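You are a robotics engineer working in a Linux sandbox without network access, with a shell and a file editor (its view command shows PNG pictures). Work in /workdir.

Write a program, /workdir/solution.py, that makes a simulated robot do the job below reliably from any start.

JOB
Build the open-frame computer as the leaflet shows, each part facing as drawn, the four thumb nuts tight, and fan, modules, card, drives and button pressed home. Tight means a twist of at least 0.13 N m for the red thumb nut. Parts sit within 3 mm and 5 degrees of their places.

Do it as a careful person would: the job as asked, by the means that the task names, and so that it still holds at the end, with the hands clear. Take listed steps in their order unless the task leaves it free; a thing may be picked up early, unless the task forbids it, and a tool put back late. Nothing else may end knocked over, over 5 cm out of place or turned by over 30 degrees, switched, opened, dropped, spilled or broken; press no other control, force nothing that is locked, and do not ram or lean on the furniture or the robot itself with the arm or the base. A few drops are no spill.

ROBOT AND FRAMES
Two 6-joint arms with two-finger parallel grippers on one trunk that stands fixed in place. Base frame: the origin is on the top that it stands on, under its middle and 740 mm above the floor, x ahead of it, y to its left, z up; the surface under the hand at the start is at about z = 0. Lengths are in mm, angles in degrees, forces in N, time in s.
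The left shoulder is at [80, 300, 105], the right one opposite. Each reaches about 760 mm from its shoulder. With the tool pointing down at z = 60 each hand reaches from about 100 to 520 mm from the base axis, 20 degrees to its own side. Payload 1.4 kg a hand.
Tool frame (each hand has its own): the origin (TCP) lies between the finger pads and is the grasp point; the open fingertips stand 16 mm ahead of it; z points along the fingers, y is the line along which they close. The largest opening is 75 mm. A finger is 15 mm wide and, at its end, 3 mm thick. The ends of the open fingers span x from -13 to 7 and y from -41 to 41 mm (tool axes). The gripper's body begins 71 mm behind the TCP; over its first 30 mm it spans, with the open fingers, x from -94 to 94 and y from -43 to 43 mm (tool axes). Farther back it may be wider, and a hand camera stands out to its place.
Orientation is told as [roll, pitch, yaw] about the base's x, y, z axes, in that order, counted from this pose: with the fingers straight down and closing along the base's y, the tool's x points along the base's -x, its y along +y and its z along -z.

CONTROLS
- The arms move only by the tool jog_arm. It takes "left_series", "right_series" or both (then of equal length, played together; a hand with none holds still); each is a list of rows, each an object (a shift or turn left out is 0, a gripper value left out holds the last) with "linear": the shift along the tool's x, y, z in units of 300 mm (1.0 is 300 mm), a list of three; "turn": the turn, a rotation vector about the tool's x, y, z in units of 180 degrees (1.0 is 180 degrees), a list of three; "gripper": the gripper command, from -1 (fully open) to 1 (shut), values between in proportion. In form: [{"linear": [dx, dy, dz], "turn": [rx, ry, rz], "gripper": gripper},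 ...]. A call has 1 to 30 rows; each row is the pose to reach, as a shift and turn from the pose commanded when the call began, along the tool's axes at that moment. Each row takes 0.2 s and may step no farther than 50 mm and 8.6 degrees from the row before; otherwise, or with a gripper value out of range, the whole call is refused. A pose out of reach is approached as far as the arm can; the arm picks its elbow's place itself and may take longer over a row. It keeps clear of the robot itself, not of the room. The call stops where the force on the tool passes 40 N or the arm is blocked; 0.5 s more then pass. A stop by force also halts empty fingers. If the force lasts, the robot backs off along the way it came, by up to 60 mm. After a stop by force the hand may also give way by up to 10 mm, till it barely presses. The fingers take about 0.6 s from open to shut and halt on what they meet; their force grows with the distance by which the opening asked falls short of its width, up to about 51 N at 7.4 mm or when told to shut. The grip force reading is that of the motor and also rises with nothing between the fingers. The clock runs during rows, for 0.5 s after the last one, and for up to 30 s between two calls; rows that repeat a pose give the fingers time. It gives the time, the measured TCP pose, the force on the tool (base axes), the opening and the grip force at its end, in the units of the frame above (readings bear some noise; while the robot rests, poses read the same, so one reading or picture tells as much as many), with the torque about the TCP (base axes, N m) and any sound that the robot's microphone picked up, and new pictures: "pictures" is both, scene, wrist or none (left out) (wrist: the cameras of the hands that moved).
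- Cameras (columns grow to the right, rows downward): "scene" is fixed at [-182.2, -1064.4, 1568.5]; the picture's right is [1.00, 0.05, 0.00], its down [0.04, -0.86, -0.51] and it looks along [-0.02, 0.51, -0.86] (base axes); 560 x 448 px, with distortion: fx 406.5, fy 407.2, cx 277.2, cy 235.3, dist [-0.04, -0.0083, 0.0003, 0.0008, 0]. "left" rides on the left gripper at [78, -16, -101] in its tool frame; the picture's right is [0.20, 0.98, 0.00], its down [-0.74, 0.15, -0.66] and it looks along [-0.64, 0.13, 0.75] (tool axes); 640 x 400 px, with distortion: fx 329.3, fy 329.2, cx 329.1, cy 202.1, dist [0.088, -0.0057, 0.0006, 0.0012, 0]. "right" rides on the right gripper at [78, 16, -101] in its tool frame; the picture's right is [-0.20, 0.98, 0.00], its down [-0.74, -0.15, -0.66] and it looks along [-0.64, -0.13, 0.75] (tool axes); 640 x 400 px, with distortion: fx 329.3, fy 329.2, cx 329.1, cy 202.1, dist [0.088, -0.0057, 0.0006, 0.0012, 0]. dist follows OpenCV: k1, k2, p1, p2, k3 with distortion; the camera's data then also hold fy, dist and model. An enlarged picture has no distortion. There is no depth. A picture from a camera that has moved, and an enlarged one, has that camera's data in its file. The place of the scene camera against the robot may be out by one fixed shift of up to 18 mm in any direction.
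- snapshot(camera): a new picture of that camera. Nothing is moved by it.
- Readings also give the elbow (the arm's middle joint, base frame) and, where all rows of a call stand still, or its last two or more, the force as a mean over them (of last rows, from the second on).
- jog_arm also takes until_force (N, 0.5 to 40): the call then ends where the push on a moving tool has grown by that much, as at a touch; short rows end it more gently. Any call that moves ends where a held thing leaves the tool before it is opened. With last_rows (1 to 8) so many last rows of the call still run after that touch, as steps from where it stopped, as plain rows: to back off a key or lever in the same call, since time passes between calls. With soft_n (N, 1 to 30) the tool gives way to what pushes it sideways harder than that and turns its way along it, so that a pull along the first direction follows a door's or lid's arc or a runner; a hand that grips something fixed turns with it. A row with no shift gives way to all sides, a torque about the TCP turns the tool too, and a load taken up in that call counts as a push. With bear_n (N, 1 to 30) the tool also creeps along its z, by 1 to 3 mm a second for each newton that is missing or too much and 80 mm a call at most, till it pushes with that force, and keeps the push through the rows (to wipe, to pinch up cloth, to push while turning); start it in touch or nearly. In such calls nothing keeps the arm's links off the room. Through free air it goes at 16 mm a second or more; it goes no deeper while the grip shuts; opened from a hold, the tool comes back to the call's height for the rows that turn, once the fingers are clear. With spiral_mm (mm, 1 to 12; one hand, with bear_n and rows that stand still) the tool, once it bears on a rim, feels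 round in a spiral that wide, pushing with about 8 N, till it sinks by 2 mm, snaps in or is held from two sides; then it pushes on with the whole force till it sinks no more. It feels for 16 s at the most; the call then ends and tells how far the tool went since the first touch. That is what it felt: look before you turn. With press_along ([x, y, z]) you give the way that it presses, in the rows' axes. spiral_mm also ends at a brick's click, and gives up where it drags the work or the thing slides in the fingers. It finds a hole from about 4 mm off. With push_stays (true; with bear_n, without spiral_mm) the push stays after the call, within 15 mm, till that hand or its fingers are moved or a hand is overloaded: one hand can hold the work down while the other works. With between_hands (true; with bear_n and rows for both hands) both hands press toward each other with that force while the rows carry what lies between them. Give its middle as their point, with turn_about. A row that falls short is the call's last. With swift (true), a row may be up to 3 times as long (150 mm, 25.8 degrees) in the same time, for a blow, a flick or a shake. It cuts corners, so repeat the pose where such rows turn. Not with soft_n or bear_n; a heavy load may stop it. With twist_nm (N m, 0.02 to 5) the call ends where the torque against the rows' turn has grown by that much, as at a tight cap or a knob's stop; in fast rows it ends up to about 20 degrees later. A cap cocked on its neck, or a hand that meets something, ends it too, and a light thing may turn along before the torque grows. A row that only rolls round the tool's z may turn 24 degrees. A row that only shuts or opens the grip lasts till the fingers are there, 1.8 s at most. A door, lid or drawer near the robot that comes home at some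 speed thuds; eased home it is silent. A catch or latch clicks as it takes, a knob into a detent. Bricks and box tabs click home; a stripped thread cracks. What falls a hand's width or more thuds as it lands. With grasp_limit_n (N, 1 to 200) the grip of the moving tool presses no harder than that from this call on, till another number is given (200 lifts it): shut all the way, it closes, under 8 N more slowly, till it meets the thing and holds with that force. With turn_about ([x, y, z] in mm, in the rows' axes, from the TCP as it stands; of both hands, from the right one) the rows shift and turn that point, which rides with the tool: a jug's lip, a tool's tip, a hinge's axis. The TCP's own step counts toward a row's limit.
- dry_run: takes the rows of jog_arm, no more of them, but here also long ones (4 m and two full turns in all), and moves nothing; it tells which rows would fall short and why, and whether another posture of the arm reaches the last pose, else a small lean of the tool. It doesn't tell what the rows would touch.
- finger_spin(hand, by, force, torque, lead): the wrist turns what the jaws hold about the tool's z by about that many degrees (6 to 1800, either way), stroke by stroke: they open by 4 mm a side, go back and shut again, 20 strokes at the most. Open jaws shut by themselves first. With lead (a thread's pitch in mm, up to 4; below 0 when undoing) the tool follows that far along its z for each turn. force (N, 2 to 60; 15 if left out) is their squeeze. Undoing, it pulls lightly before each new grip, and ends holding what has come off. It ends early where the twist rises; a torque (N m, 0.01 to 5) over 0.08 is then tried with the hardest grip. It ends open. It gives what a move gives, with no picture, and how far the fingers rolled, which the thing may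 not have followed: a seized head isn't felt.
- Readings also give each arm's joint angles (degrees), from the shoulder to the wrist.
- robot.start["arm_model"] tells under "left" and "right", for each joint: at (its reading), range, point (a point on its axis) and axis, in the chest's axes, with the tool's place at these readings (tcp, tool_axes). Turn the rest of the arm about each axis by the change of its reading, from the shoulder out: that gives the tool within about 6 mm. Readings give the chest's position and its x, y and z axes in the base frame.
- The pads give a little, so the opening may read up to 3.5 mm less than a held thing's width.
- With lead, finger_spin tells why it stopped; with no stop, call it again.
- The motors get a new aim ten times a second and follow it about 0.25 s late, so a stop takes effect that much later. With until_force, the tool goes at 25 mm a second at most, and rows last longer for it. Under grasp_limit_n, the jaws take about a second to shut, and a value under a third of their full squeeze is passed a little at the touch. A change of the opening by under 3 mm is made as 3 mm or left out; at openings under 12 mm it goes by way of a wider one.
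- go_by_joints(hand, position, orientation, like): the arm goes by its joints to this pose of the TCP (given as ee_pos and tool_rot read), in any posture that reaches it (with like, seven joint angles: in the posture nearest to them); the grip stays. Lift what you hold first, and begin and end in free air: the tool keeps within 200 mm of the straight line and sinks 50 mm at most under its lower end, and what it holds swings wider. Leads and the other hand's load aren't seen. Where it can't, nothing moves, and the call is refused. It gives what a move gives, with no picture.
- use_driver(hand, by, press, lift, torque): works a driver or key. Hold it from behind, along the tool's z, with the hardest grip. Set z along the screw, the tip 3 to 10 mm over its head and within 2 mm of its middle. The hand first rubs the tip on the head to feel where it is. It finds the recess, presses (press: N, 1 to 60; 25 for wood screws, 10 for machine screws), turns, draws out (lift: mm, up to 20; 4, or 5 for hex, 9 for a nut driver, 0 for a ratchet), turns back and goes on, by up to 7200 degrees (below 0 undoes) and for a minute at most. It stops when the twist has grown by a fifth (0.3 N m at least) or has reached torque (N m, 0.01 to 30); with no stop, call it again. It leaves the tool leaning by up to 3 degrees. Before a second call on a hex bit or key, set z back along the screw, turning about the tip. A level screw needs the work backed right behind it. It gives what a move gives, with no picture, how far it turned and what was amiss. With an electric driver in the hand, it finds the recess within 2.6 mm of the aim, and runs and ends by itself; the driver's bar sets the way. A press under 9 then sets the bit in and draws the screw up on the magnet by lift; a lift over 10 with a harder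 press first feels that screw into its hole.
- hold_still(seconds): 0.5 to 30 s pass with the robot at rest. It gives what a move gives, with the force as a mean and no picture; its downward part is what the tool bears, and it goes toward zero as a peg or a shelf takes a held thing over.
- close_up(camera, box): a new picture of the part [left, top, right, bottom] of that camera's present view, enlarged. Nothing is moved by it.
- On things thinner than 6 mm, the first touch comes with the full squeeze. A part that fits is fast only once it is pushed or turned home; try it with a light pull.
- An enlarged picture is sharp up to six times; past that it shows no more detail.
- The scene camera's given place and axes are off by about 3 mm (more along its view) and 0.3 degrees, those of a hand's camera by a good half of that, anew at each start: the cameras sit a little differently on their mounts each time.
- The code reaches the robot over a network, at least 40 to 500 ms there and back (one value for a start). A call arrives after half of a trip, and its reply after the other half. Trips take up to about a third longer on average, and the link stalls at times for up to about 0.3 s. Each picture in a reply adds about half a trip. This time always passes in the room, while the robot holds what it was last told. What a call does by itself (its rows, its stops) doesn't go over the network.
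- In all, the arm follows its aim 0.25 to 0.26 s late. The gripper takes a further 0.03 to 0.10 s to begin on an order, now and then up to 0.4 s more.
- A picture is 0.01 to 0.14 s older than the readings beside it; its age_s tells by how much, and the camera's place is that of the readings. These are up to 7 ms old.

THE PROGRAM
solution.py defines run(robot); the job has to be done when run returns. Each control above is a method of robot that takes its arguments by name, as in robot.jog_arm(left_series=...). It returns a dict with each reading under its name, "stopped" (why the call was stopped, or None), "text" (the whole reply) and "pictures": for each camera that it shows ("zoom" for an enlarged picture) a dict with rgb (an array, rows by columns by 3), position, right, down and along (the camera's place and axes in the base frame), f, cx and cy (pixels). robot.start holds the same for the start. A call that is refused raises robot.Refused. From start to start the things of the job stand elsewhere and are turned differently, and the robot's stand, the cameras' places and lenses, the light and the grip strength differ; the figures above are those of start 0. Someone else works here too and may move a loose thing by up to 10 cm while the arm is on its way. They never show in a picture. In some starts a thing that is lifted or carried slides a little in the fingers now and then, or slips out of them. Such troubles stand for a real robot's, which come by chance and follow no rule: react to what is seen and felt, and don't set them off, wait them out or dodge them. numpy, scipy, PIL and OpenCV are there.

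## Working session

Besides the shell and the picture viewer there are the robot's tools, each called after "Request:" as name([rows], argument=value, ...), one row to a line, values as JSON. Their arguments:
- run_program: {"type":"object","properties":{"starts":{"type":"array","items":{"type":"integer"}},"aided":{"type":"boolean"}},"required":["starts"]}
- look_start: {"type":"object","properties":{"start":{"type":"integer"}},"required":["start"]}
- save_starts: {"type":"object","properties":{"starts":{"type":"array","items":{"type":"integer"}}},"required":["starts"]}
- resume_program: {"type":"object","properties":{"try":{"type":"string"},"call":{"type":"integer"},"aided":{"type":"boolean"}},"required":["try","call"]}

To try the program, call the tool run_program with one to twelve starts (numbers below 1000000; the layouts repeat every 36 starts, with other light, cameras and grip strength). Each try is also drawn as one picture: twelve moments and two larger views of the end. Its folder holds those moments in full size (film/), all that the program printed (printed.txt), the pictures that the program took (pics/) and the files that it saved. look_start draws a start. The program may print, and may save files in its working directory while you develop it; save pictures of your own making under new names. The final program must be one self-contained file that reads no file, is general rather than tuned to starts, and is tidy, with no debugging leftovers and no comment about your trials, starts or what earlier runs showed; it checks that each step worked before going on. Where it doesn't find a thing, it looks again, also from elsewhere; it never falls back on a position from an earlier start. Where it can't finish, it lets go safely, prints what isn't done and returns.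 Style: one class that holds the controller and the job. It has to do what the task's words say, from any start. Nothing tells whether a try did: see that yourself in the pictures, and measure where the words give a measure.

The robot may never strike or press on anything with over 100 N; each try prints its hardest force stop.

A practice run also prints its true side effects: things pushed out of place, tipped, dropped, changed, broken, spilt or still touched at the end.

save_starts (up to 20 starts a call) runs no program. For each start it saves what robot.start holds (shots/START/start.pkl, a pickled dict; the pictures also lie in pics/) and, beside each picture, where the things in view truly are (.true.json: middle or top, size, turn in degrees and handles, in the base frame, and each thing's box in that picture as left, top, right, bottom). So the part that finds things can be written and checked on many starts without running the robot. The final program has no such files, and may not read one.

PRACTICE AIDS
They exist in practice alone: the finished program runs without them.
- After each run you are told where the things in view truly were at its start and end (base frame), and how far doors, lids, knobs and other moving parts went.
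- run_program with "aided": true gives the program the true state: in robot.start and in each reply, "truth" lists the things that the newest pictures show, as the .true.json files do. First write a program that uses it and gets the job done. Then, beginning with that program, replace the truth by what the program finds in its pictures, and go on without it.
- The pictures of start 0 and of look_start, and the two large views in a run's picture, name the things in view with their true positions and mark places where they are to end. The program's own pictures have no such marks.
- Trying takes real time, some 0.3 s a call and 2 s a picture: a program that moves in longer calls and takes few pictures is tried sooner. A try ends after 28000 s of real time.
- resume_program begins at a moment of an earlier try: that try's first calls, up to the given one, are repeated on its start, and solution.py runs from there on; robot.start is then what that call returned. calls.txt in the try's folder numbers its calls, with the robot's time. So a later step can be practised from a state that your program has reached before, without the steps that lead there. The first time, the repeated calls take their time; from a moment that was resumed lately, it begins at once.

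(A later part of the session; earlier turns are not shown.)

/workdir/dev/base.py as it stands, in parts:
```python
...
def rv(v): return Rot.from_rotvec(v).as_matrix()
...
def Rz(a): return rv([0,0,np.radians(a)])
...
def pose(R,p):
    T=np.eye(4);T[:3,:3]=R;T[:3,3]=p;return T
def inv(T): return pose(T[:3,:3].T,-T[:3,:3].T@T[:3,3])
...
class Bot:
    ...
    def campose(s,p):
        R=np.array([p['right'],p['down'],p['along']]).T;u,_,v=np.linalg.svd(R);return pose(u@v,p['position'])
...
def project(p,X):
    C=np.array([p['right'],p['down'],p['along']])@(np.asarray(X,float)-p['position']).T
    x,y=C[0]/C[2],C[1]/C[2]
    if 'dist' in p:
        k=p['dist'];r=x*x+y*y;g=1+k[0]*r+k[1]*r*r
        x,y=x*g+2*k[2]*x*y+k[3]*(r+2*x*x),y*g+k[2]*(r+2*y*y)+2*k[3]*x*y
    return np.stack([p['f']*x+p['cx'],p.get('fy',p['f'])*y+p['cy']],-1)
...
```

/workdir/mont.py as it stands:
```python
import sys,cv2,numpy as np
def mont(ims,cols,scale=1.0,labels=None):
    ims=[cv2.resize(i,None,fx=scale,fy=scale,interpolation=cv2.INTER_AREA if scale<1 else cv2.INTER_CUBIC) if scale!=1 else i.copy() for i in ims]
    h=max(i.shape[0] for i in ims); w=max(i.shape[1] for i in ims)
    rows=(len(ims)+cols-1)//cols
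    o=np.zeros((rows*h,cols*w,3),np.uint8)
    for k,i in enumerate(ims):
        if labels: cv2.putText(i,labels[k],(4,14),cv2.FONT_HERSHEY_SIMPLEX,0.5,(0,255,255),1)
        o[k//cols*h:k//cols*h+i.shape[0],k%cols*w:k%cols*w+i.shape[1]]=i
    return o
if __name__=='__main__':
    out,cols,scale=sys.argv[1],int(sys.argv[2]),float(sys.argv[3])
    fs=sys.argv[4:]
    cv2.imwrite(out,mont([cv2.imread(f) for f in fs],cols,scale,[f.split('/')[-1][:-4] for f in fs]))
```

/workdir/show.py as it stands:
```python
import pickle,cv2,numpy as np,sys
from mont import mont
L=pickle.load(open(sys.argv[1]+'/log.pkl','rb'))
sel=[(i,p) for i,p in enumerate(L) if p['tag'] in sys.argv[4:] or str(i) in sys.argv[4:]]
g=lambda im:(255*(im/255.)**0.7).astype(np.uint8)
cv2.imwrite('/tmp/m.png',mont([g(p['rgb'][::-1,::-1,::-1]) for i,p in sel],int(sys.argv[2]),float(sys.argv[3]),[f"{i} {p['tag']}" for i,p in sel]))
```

View /tmp/m1.png

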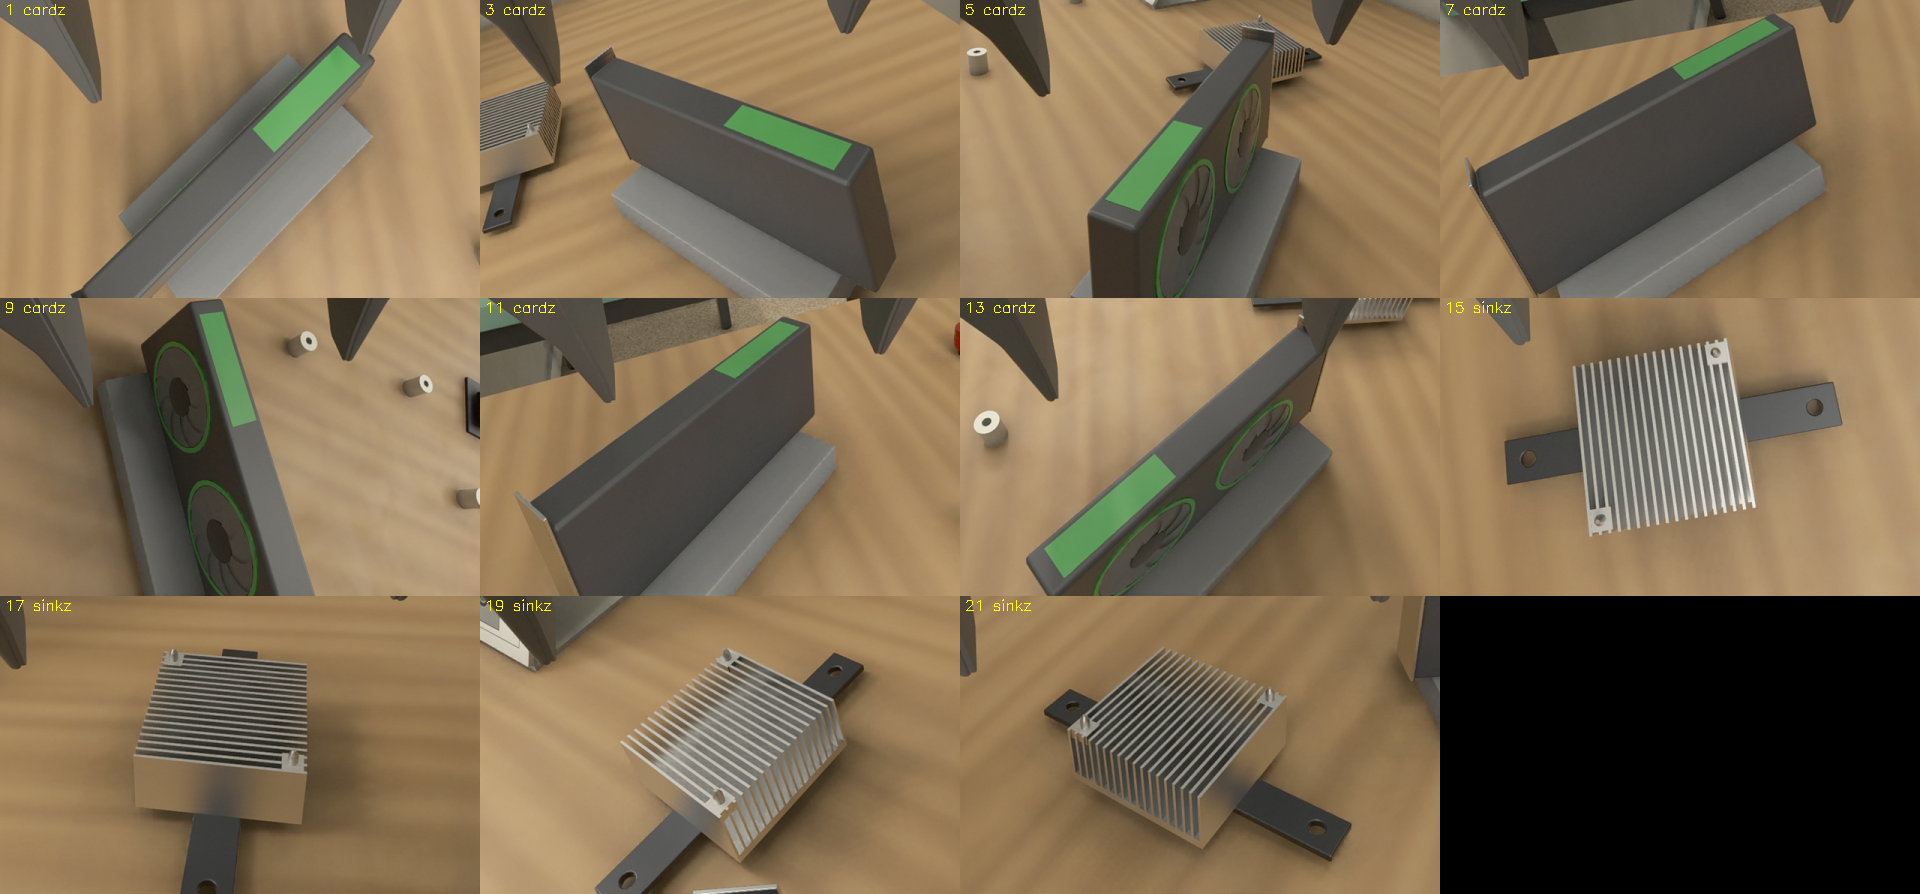

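View /tmp/m2.png

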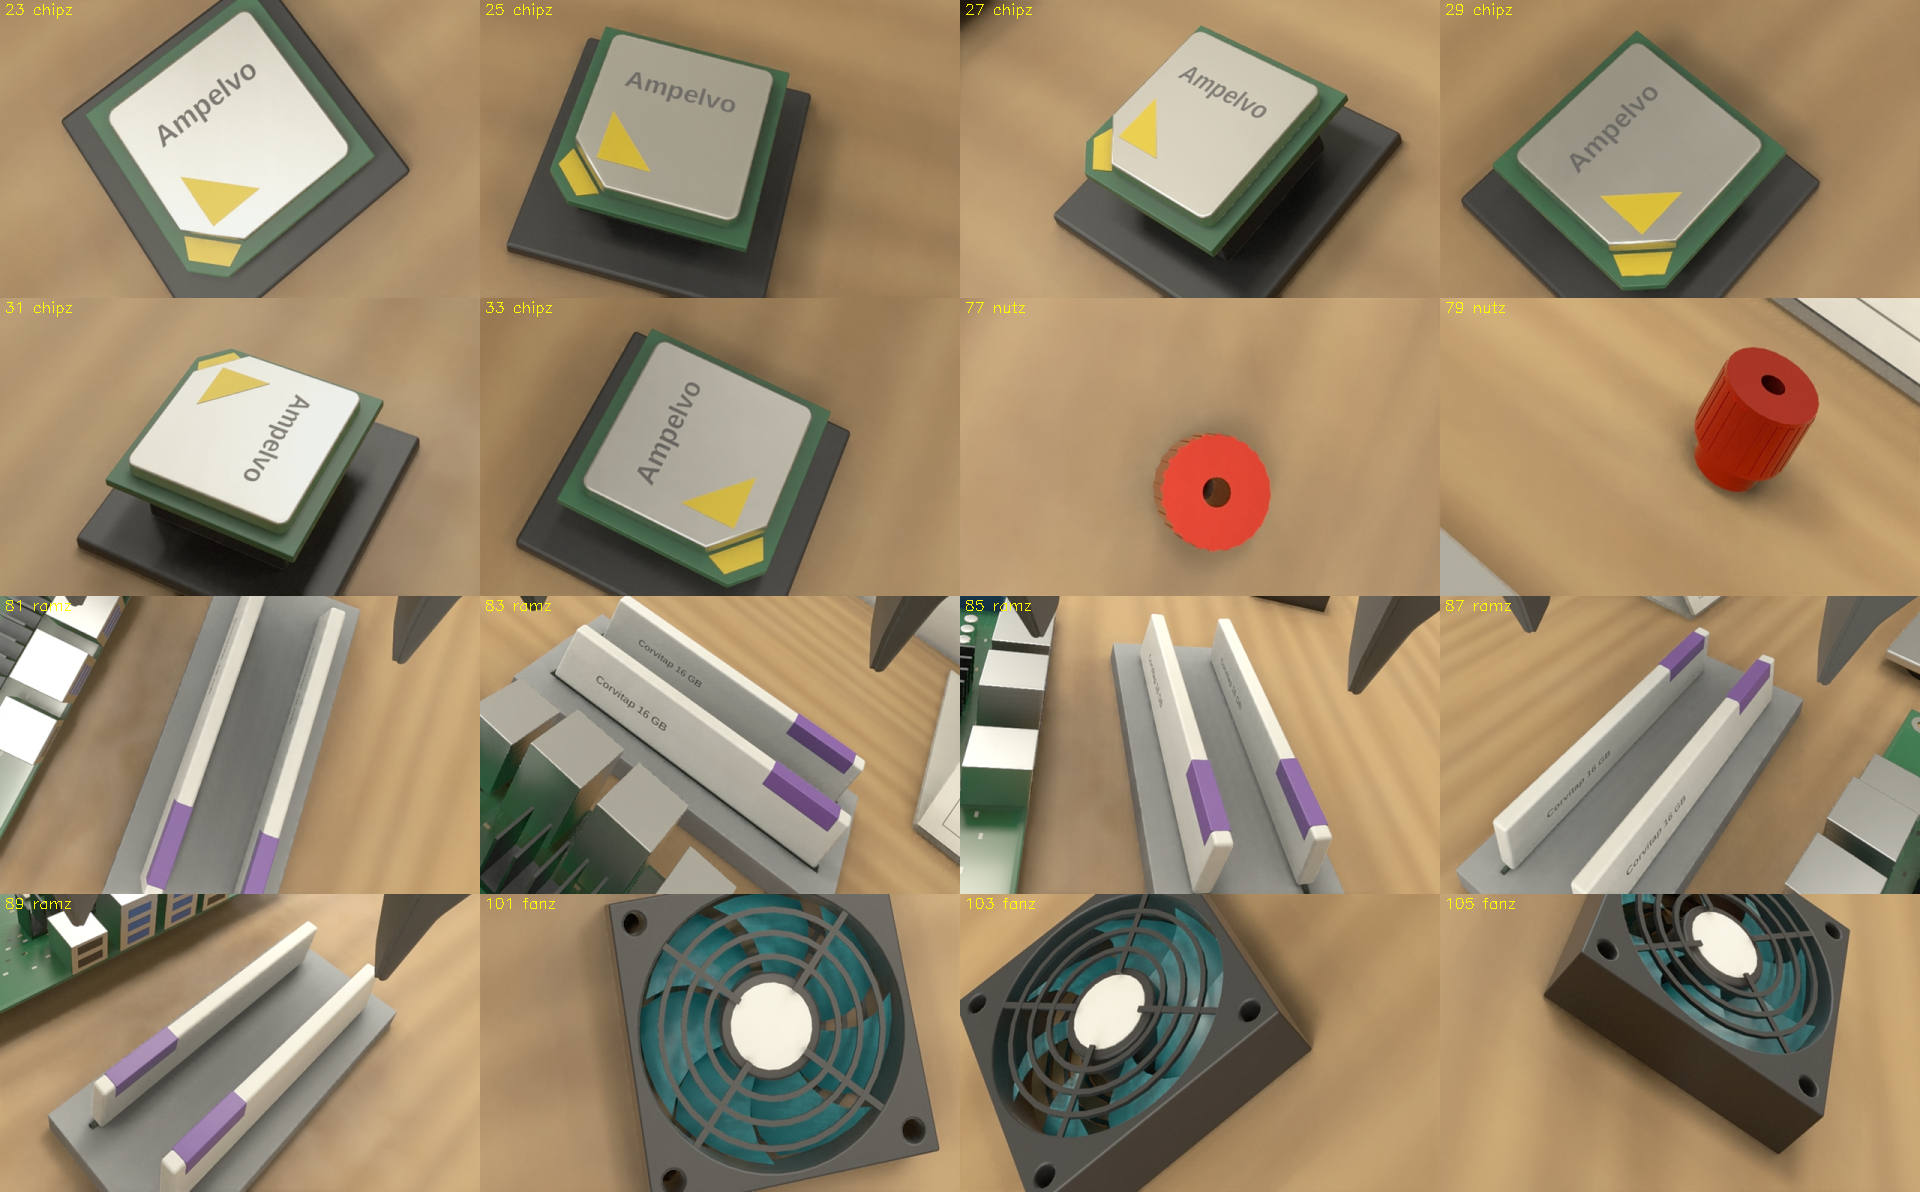

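```bash
cd /workdir; python3 show.py runs/006_start4 3 1 boardz; cp /tmp/m.png /tmp/m1.png;python3 show.py runs/006_start4 4 0.75 baysz drivez 53 55 65;  cp /tmp/m.png /tmp/m2.png
```

```text
(no output)
```

View /tmp/m1.png

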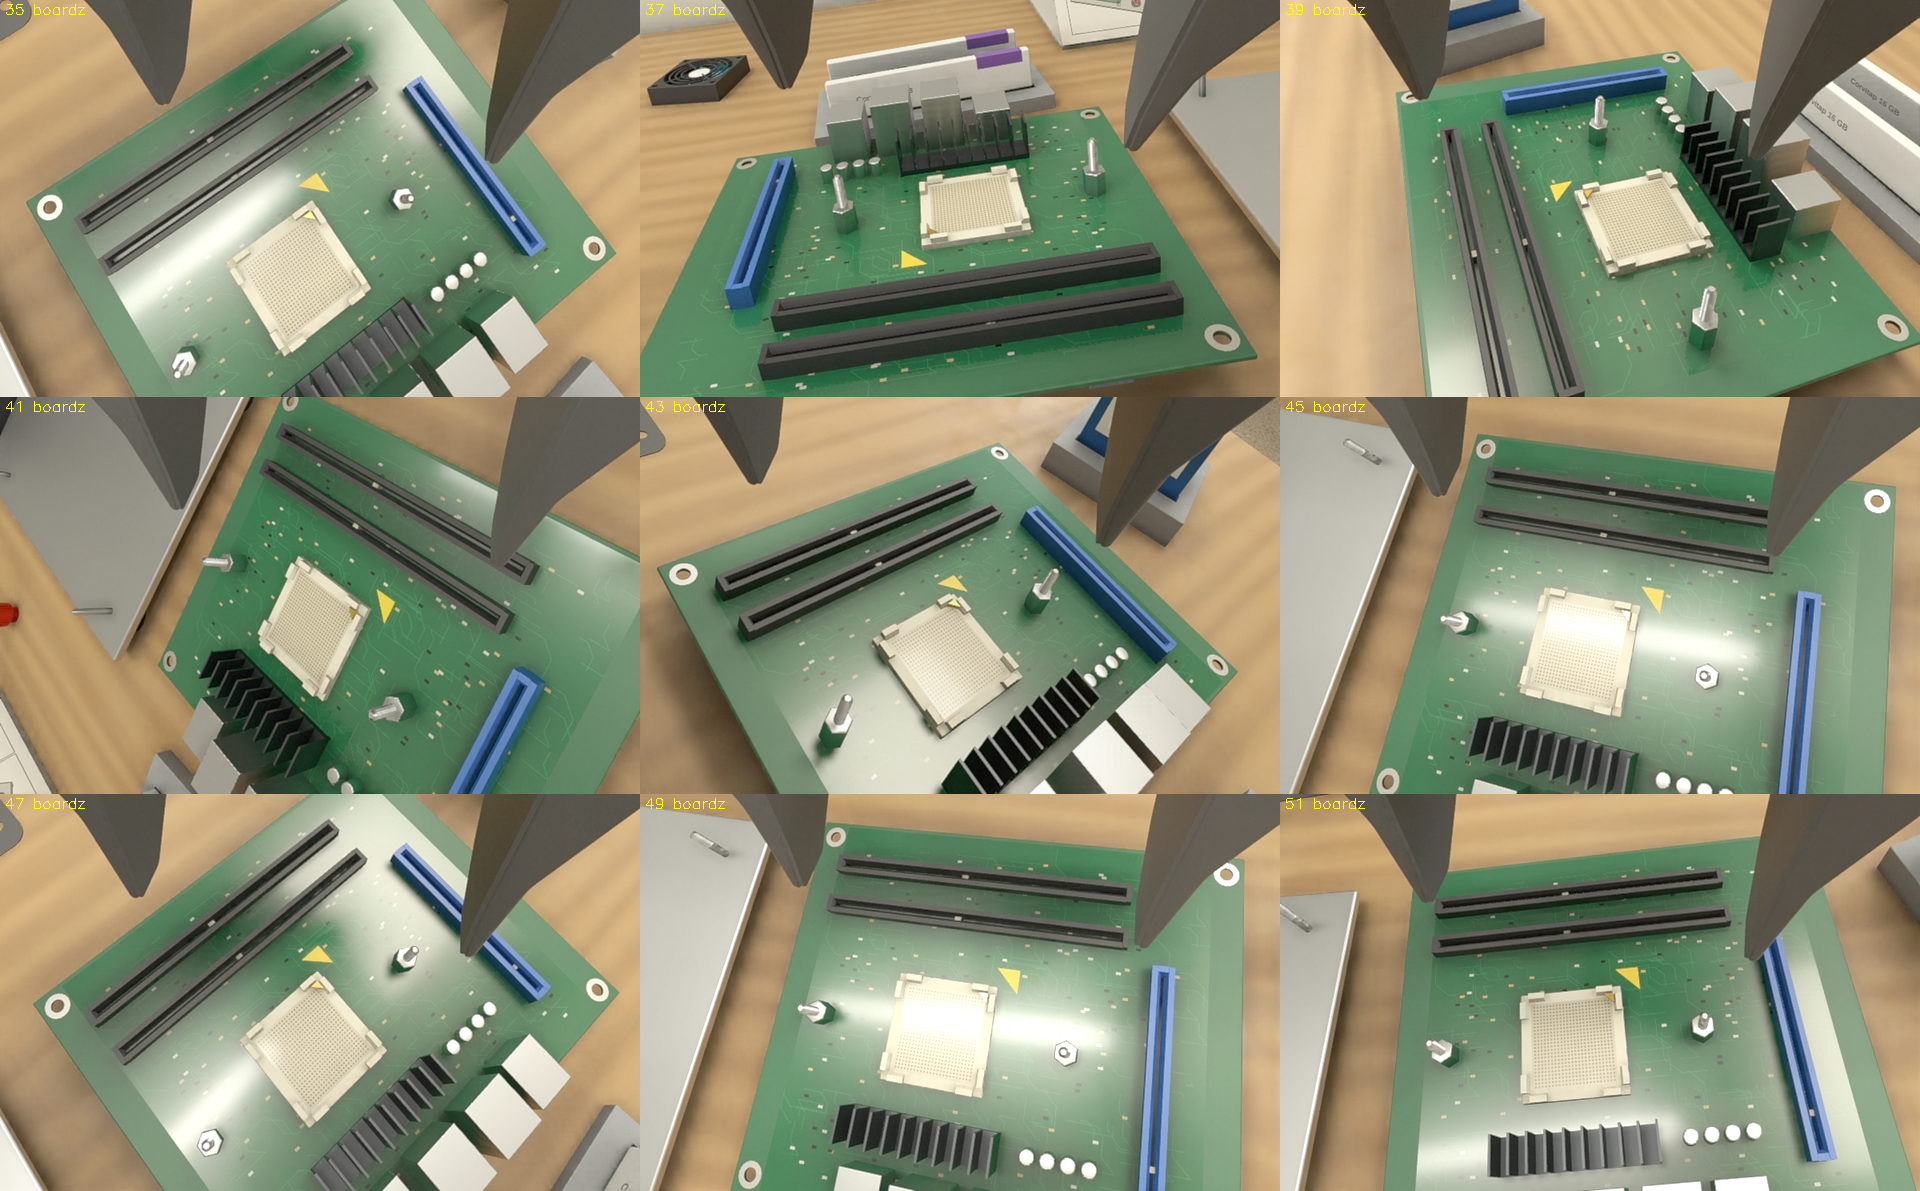

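View /tmp/m2.png

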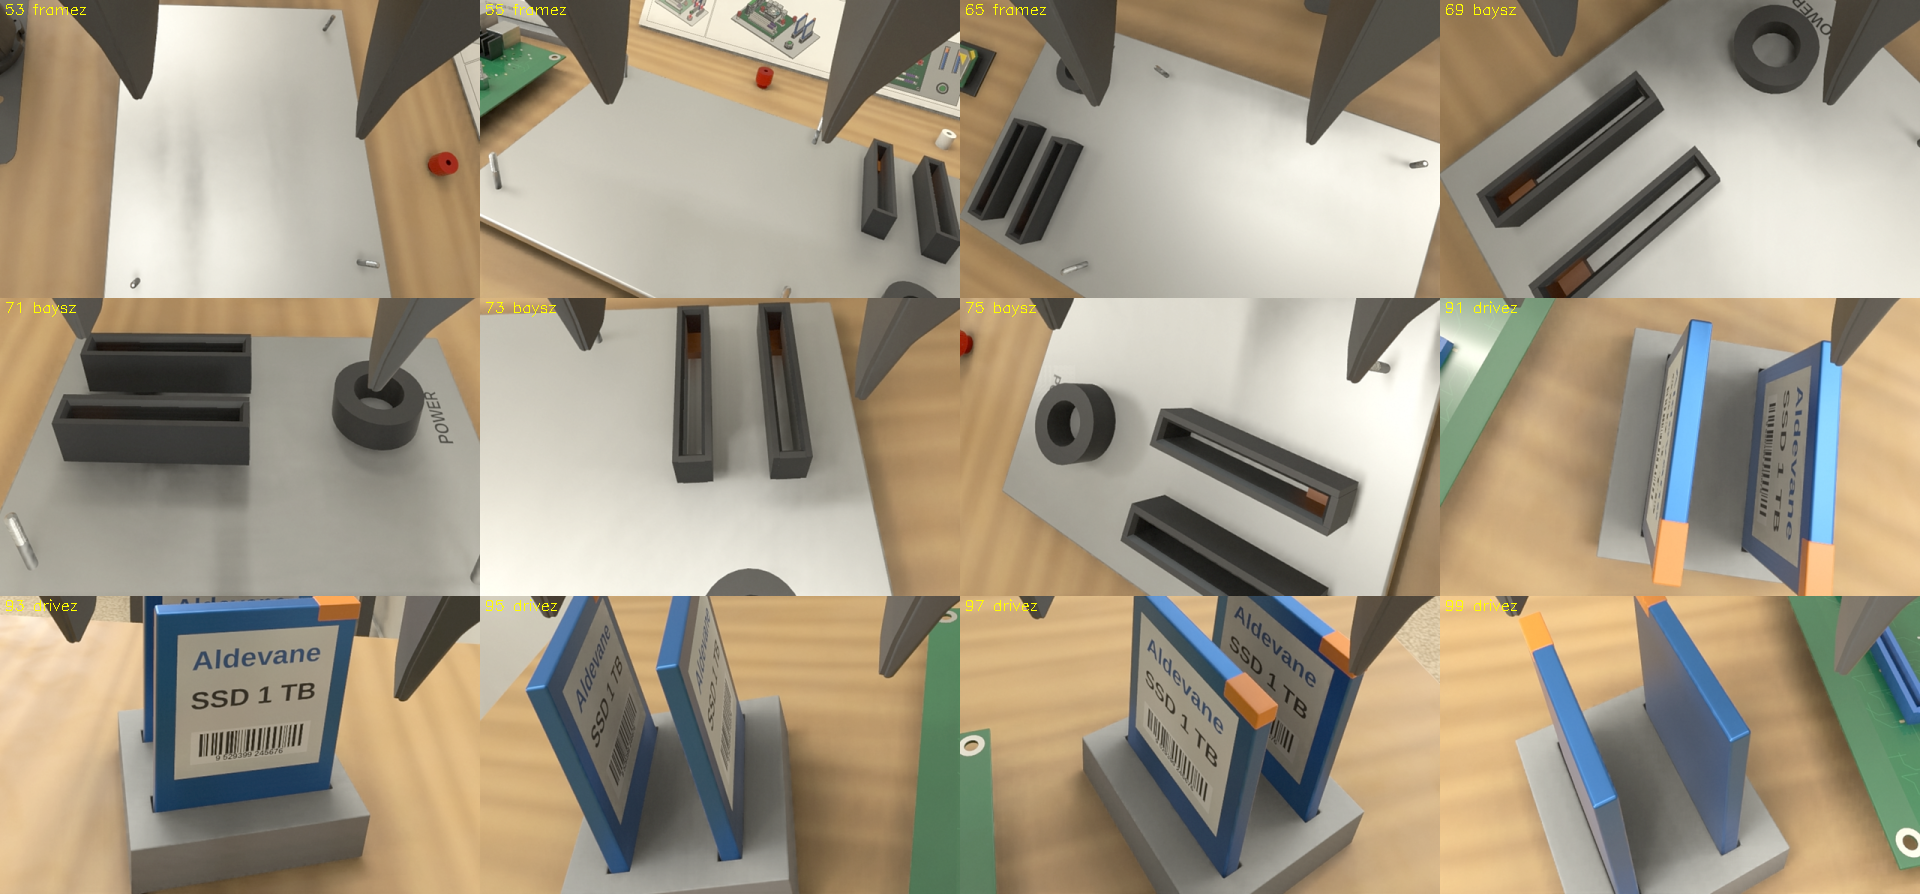

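```bash
cd /workdir
cat > dev/rough.py <<'E'
from base import *
from scipy.optimize import least_squares
L=pickle.load(open('../runs/006_start4/log.pkl','rb'))
def px(i,u,v,tile,s=1,W=640):
    H=L[i]['rgb'].shape[0]
    return np.array([W-1-(u-tile[0]*W*s)/s,H-1-(v-tile[1]*round(H*s))/s])
obs={
47:((0,2),{'c+-':(34,1005),'h+-':(57,1006),'c-+':(619,993),'h-+':(597,990),'pR':(209,1144),'pL':(414,950),'r1+-':(90,1015),'r1--':(332,821),'r2+-':(115,1052),'r2--':(361,849),'e--':(404,844),'e-+':(551,990),'tri':(331,962),'cap0':(453,1047),'cap3':(490,1008)}),
49:((1,2),{'h+-':(836,836),'h--':(1226,874),'h++':(750,1174),'c+-':(826,822),'c--':(1244,858),'pL':(1066,1052),'pR':(800,1011),'r1+-':(840,855),'r1--':(1131,885),'r2+-':(830,896),'r2--':(1127,931),'e--':(1175,967),'cap0':(1026,1157),'cap3':(1089,1170),'tri':(1018,994)}),
43:((1,1),{'h+-':(683,573),'h--':(999,453),'h-+':(1217,664),'c+-':(657,566),'c--':(1001,442),'c-+':(1237,671),'pR':(846,697),'pL':(1054,571),'r1+-':(715,580),'r1--':(969,479),'r2+-':(738,620),'r2--':(995,506),'e--':(1034,506),'e-+':(1176,645),'cap3':(1122,653),'tri':(966,591)}),
45:((2,1),{'h+-':(1486,448),'h--':(1877,501),'h++':(1388,781),'c+-':(1478,434),'c--':(1896,486),'pR':(1443,622),'pL':(1705,677),'r1+-':(1489,466),'r2+-':(1478,506),'e--':(1822,593),'cap0':(1662,780),'tri':(1660,613)}),
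37:((1,0),{'h+-':(1221,338),'c+-':(1257,356),'h++':(1089,114),'h-+':(745,163),'c-+':(736,158),'c++':(1097,107),'pR':(1091,140),'pL':(838,177),'r1+-':(1183,295),'r1--':(758,359),'r2+-':(1160,255),'r2--':(771,312),'e--':(724,289),'e-+':(777,159),'cap0':(874,161),'cap3':(826,170)}),
35:((0,0),{'h+-':(49,207),'c+-':(27,202),'h-+':(594,248),'c-+':(616,253),'pR':(178,372),'pL':(410,199),'r1+-':(77,218),'r1--':(347,41),'r2+-':(102,262),'r2--':(372,75),'e--':(421,76),'e-+':(546,245),'cap0':(437,294),'cap3':(481,259)})}
names=sorted({n for o in obs.values() for n in o[1]})
fixed={'c+-':[101.5,-85,0],'c--':[-101.5,-85,0],'c-+':[-101.5,85,0],'c++':[101.5,85,0]}
free=[n for n in names if n not in fixed]
B=pose(Rz(-92),[265,454,21.6])
b=Bot.__new__(Bot)
C0={i:inv(B)@b.campose(L[i]) for i in obs}
def res(x):
    P={**fixed,**dict(zip(free,x[:3*len(free)].reshape(-1,3)))};r=[]
    for k,i in enumerate(obs):
        d=x[3*len(free)+6*k:][:6];C=C0[i]@pose(rv(d[3:]),d[:3]);p=L[i]
        for n,uv in obs[i][1].items():
            c=C[:3,:3].T@(np.array(P[n])-C[:3,3]);r+=list(p['f']*c[:2]/c[2]+[p['cx'],p['cy']]-px(i,*uv,obs[i][0]))
        r+=list(d*[.02,.02,.02,2,2,2])
    return np.array(r)
s=least_squares(res,np.zeros(3*len(free)+6*len(obs)),loss='soft_l1',f_scale=2)
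print(np.sqrt(np.mean(s.fun**2)))
for n,p in zip(free,s.x.reshape(-1,3)): print(n,p)
Cs={}
for k,i in enumerate(obs):
    d=s.x[3*len(free)+6*k:][:6];print(i,d[:3],np.degrees(d[3:]));Cs[i]=C0[i]@pose(rv(d[3:]),d[:3])
pickle.dump(Cs,open('/tmp/cs.pkl','wb'))
E
cd dev; python3 rough.py
```

```text
0.8398144449144342
cap0 [-22.1   48.18   7.86]
cap3 [-46.68  48.25   7.36]
e-+ [-73.14  60.51   9.75]
e-- [-73.68 -32.     9.75]
h++ [94.23 77.21  1.28]
h+- [ 94.18 -77.51   0.6 ]
h-+ [-94.35  77.09   0.4 ]
h-- [-93.93 -76.7    1.02]
pL [-33.52   8.12  25.93]
pR [76.72  8.47 26.74]
r1+- [ 86.19 -65.11   7.02]
r1-- [-54.63 -64.79   7.71]
r2+- [ 86.36 -44.69   6.72]
r2-- [-54.76 -44.44   7.61]
tri [ -9.29 -13.31   0.42]
47 [-6.14 -6.36 -5.16] [0.83 3.03 0.15]
49 [-0.51 -7.5   1.56] [-0.41  2.88  0.83]
43 [-5.56 -7.7  -2.21] [-1.25  2.09  1.48]
45 [-1.55 -6.49  2.41] [-0.41  3.12  0.31]
37 [-9.1  -3.53  4.38] [ 0.07 -0.33 -3.7 ]
35 [-6.45 -4.18 -2.73] [1.98 2.72 0.08]
```

```bash
cd /workdir/dev; cat > rect.py <<'E'
from base import *
def rectify(p,C,z,x0,x1,y0,y1,s,grid=10):
    xs,ys=np.meshgrid(np.arange(x0,x1,1/s),np.arange(y1,y0,-1/s))
    q=dict(p);q.update(position=C[:3,3],right=C[:3,0],down=C[:3,1],along=C[:3,2])
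    u=project(q,np.stack([xs.ravel(),ys.ravel(),np.full(xs.size,z)],1)).astype(np.float32).reshape(*xs.shape,2)
    o=cv2.remap(p['rgb'][...,::-1].copy(),u[...,0],u[...,1],cv2.INTER_CUBIC);o=(255*(o/255.)**.75).astype(np.uint8)
    for x in range(int(np.ceil(x0/grid))*grid,int(x1),grid):
        for y in range(int(np.ceil(y0/grid))*grid,int(y1),grid):
            cv2.circle(o,(int((x-x0)*s),int((y1-y)*s)),1,(0,0,255),-1)
        cv2.putText(o,str(x),(int((x-x0)*s)-10,10),0,.35,(255,255,0),1)
    for y in range(int(np.ceil(y0/grid))*grid,int(y1),grid): cv2.putText(o,str(y),(0,int((y1-y)*s)+4),0,.35,(255,255,0),1)
    return o
E
python3 - <<'E'
from rect import *
import sys;sys.path.insert(0,'..')
from mont import mont
L=pickle.load(open('../runs/006_start4/log.pkl','rb'));Cs=pickle.load(open('/tmp/cs.pkl','rb'))
a=rectify(L[47],Cs[47],4,-15,60,-25,50,8);b=rectify(L[46],Cs[47],28,-60,80,20,95,6);c=rectify(L[48],Cs[49],16,-60,80,20,95,6)
d=L[37]['rgb'][::-1,::-1,::-1][60:260,170:480];d=cv2.resize(d,None,fx=2.6,fy=2.6,interpolation=cv2.INTER_CUBIC)
cv2.imwrite('/tmp/m.png',mont([a,b,d,c],2))
print(Cs[47][:3,3],Cs[49][:3,3])
E
```

```text
[ 54.28  11.38 273.63] [-48.93  11.38 278.69]
```

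View /tmp/m.png

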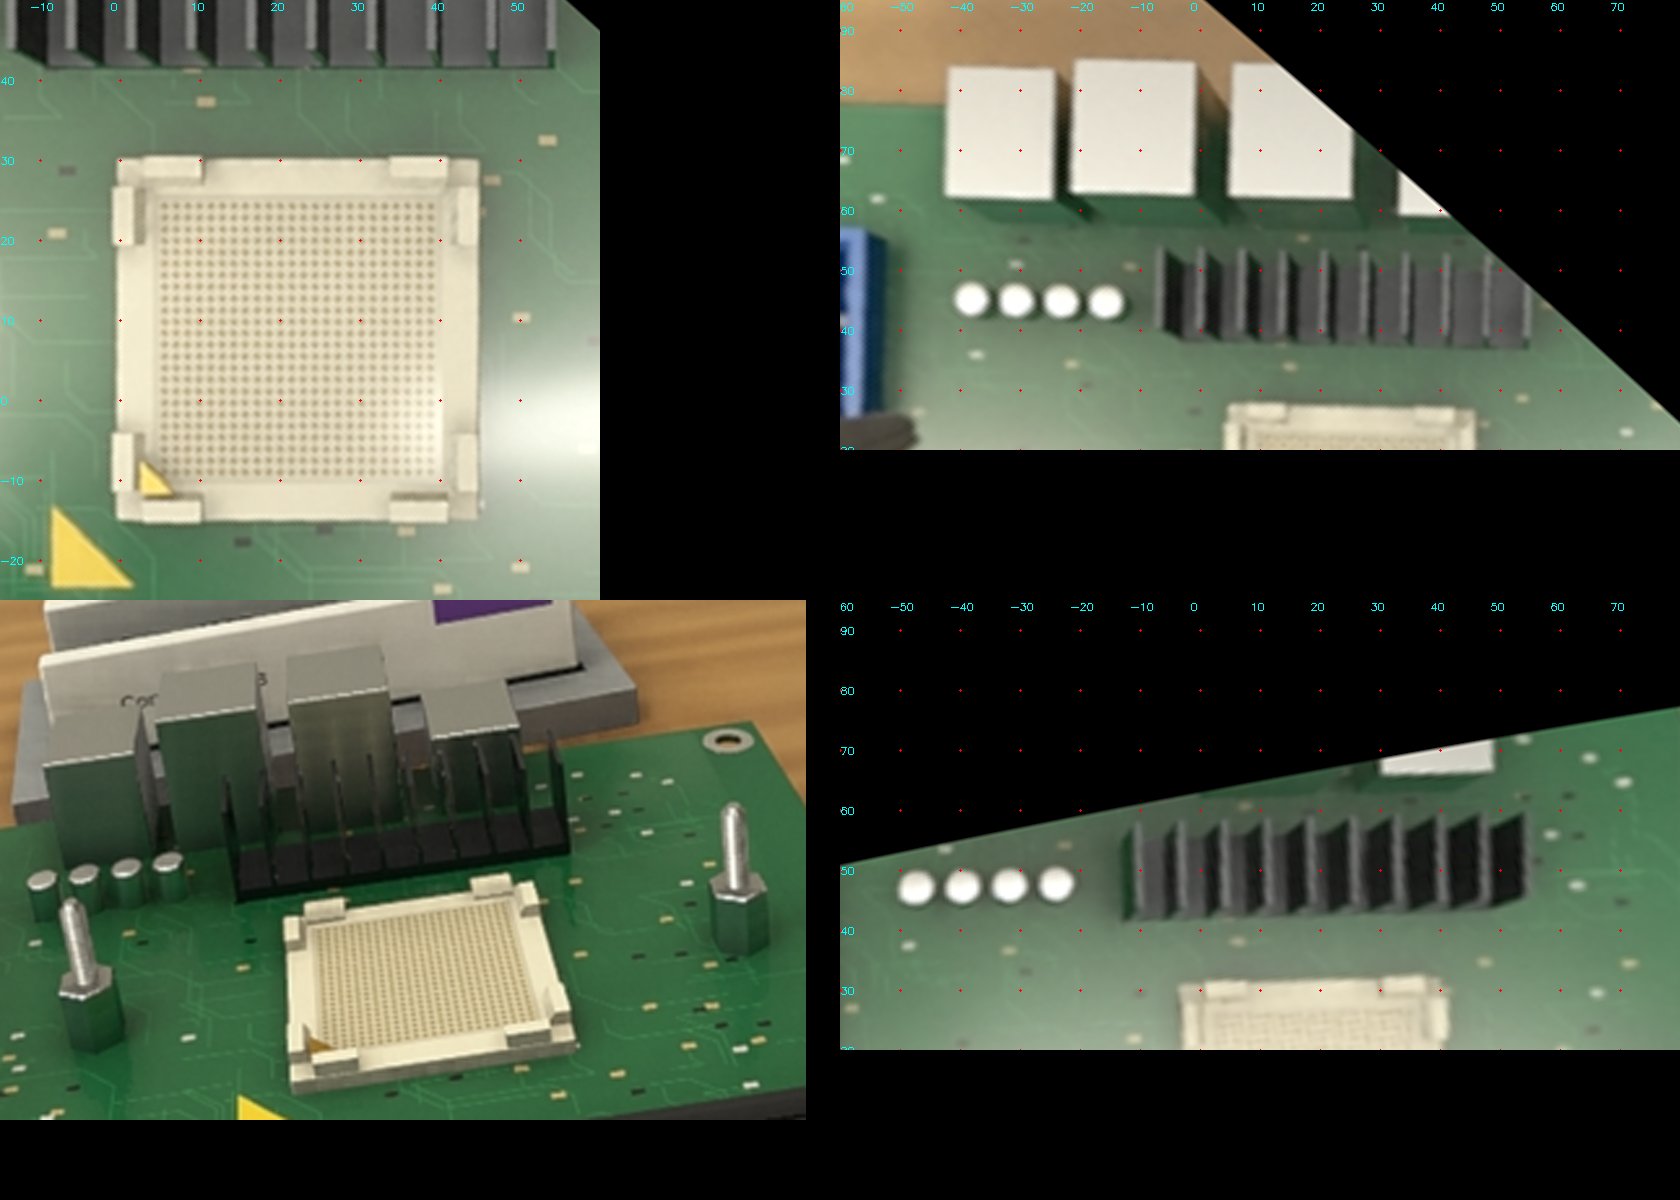

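```bash
cd /workdir/dev; python3 - <<'E'
from rect import *
import sys;sys.path.insert(0,'..')
from mont import mont
L=pickle.load(open('../runs/006_start4/log.pkl','rb'));b=Bot.__new__(Bot)
B=pose(Rz(-94),[260,148,0])
ims=[rectify(L[i],inv(B)@b.campose(L[i]),10,-190,190,-120,120,2.4,20) for i in (52,64,66,68)]
cv2.imwrite('/tmp/m.png',mont(ims,2))
for i in (52,64,66,68): print((inv(B)@b.campose(L[i]))[:3,3])
E
```

```text
[ 17.35 -54.62 326.6 ]
[-81.73 -45.41 306.5 ]
[-181.66  -25.53  285.1 ]
[ 79.43   3.75 240.7 ]
```

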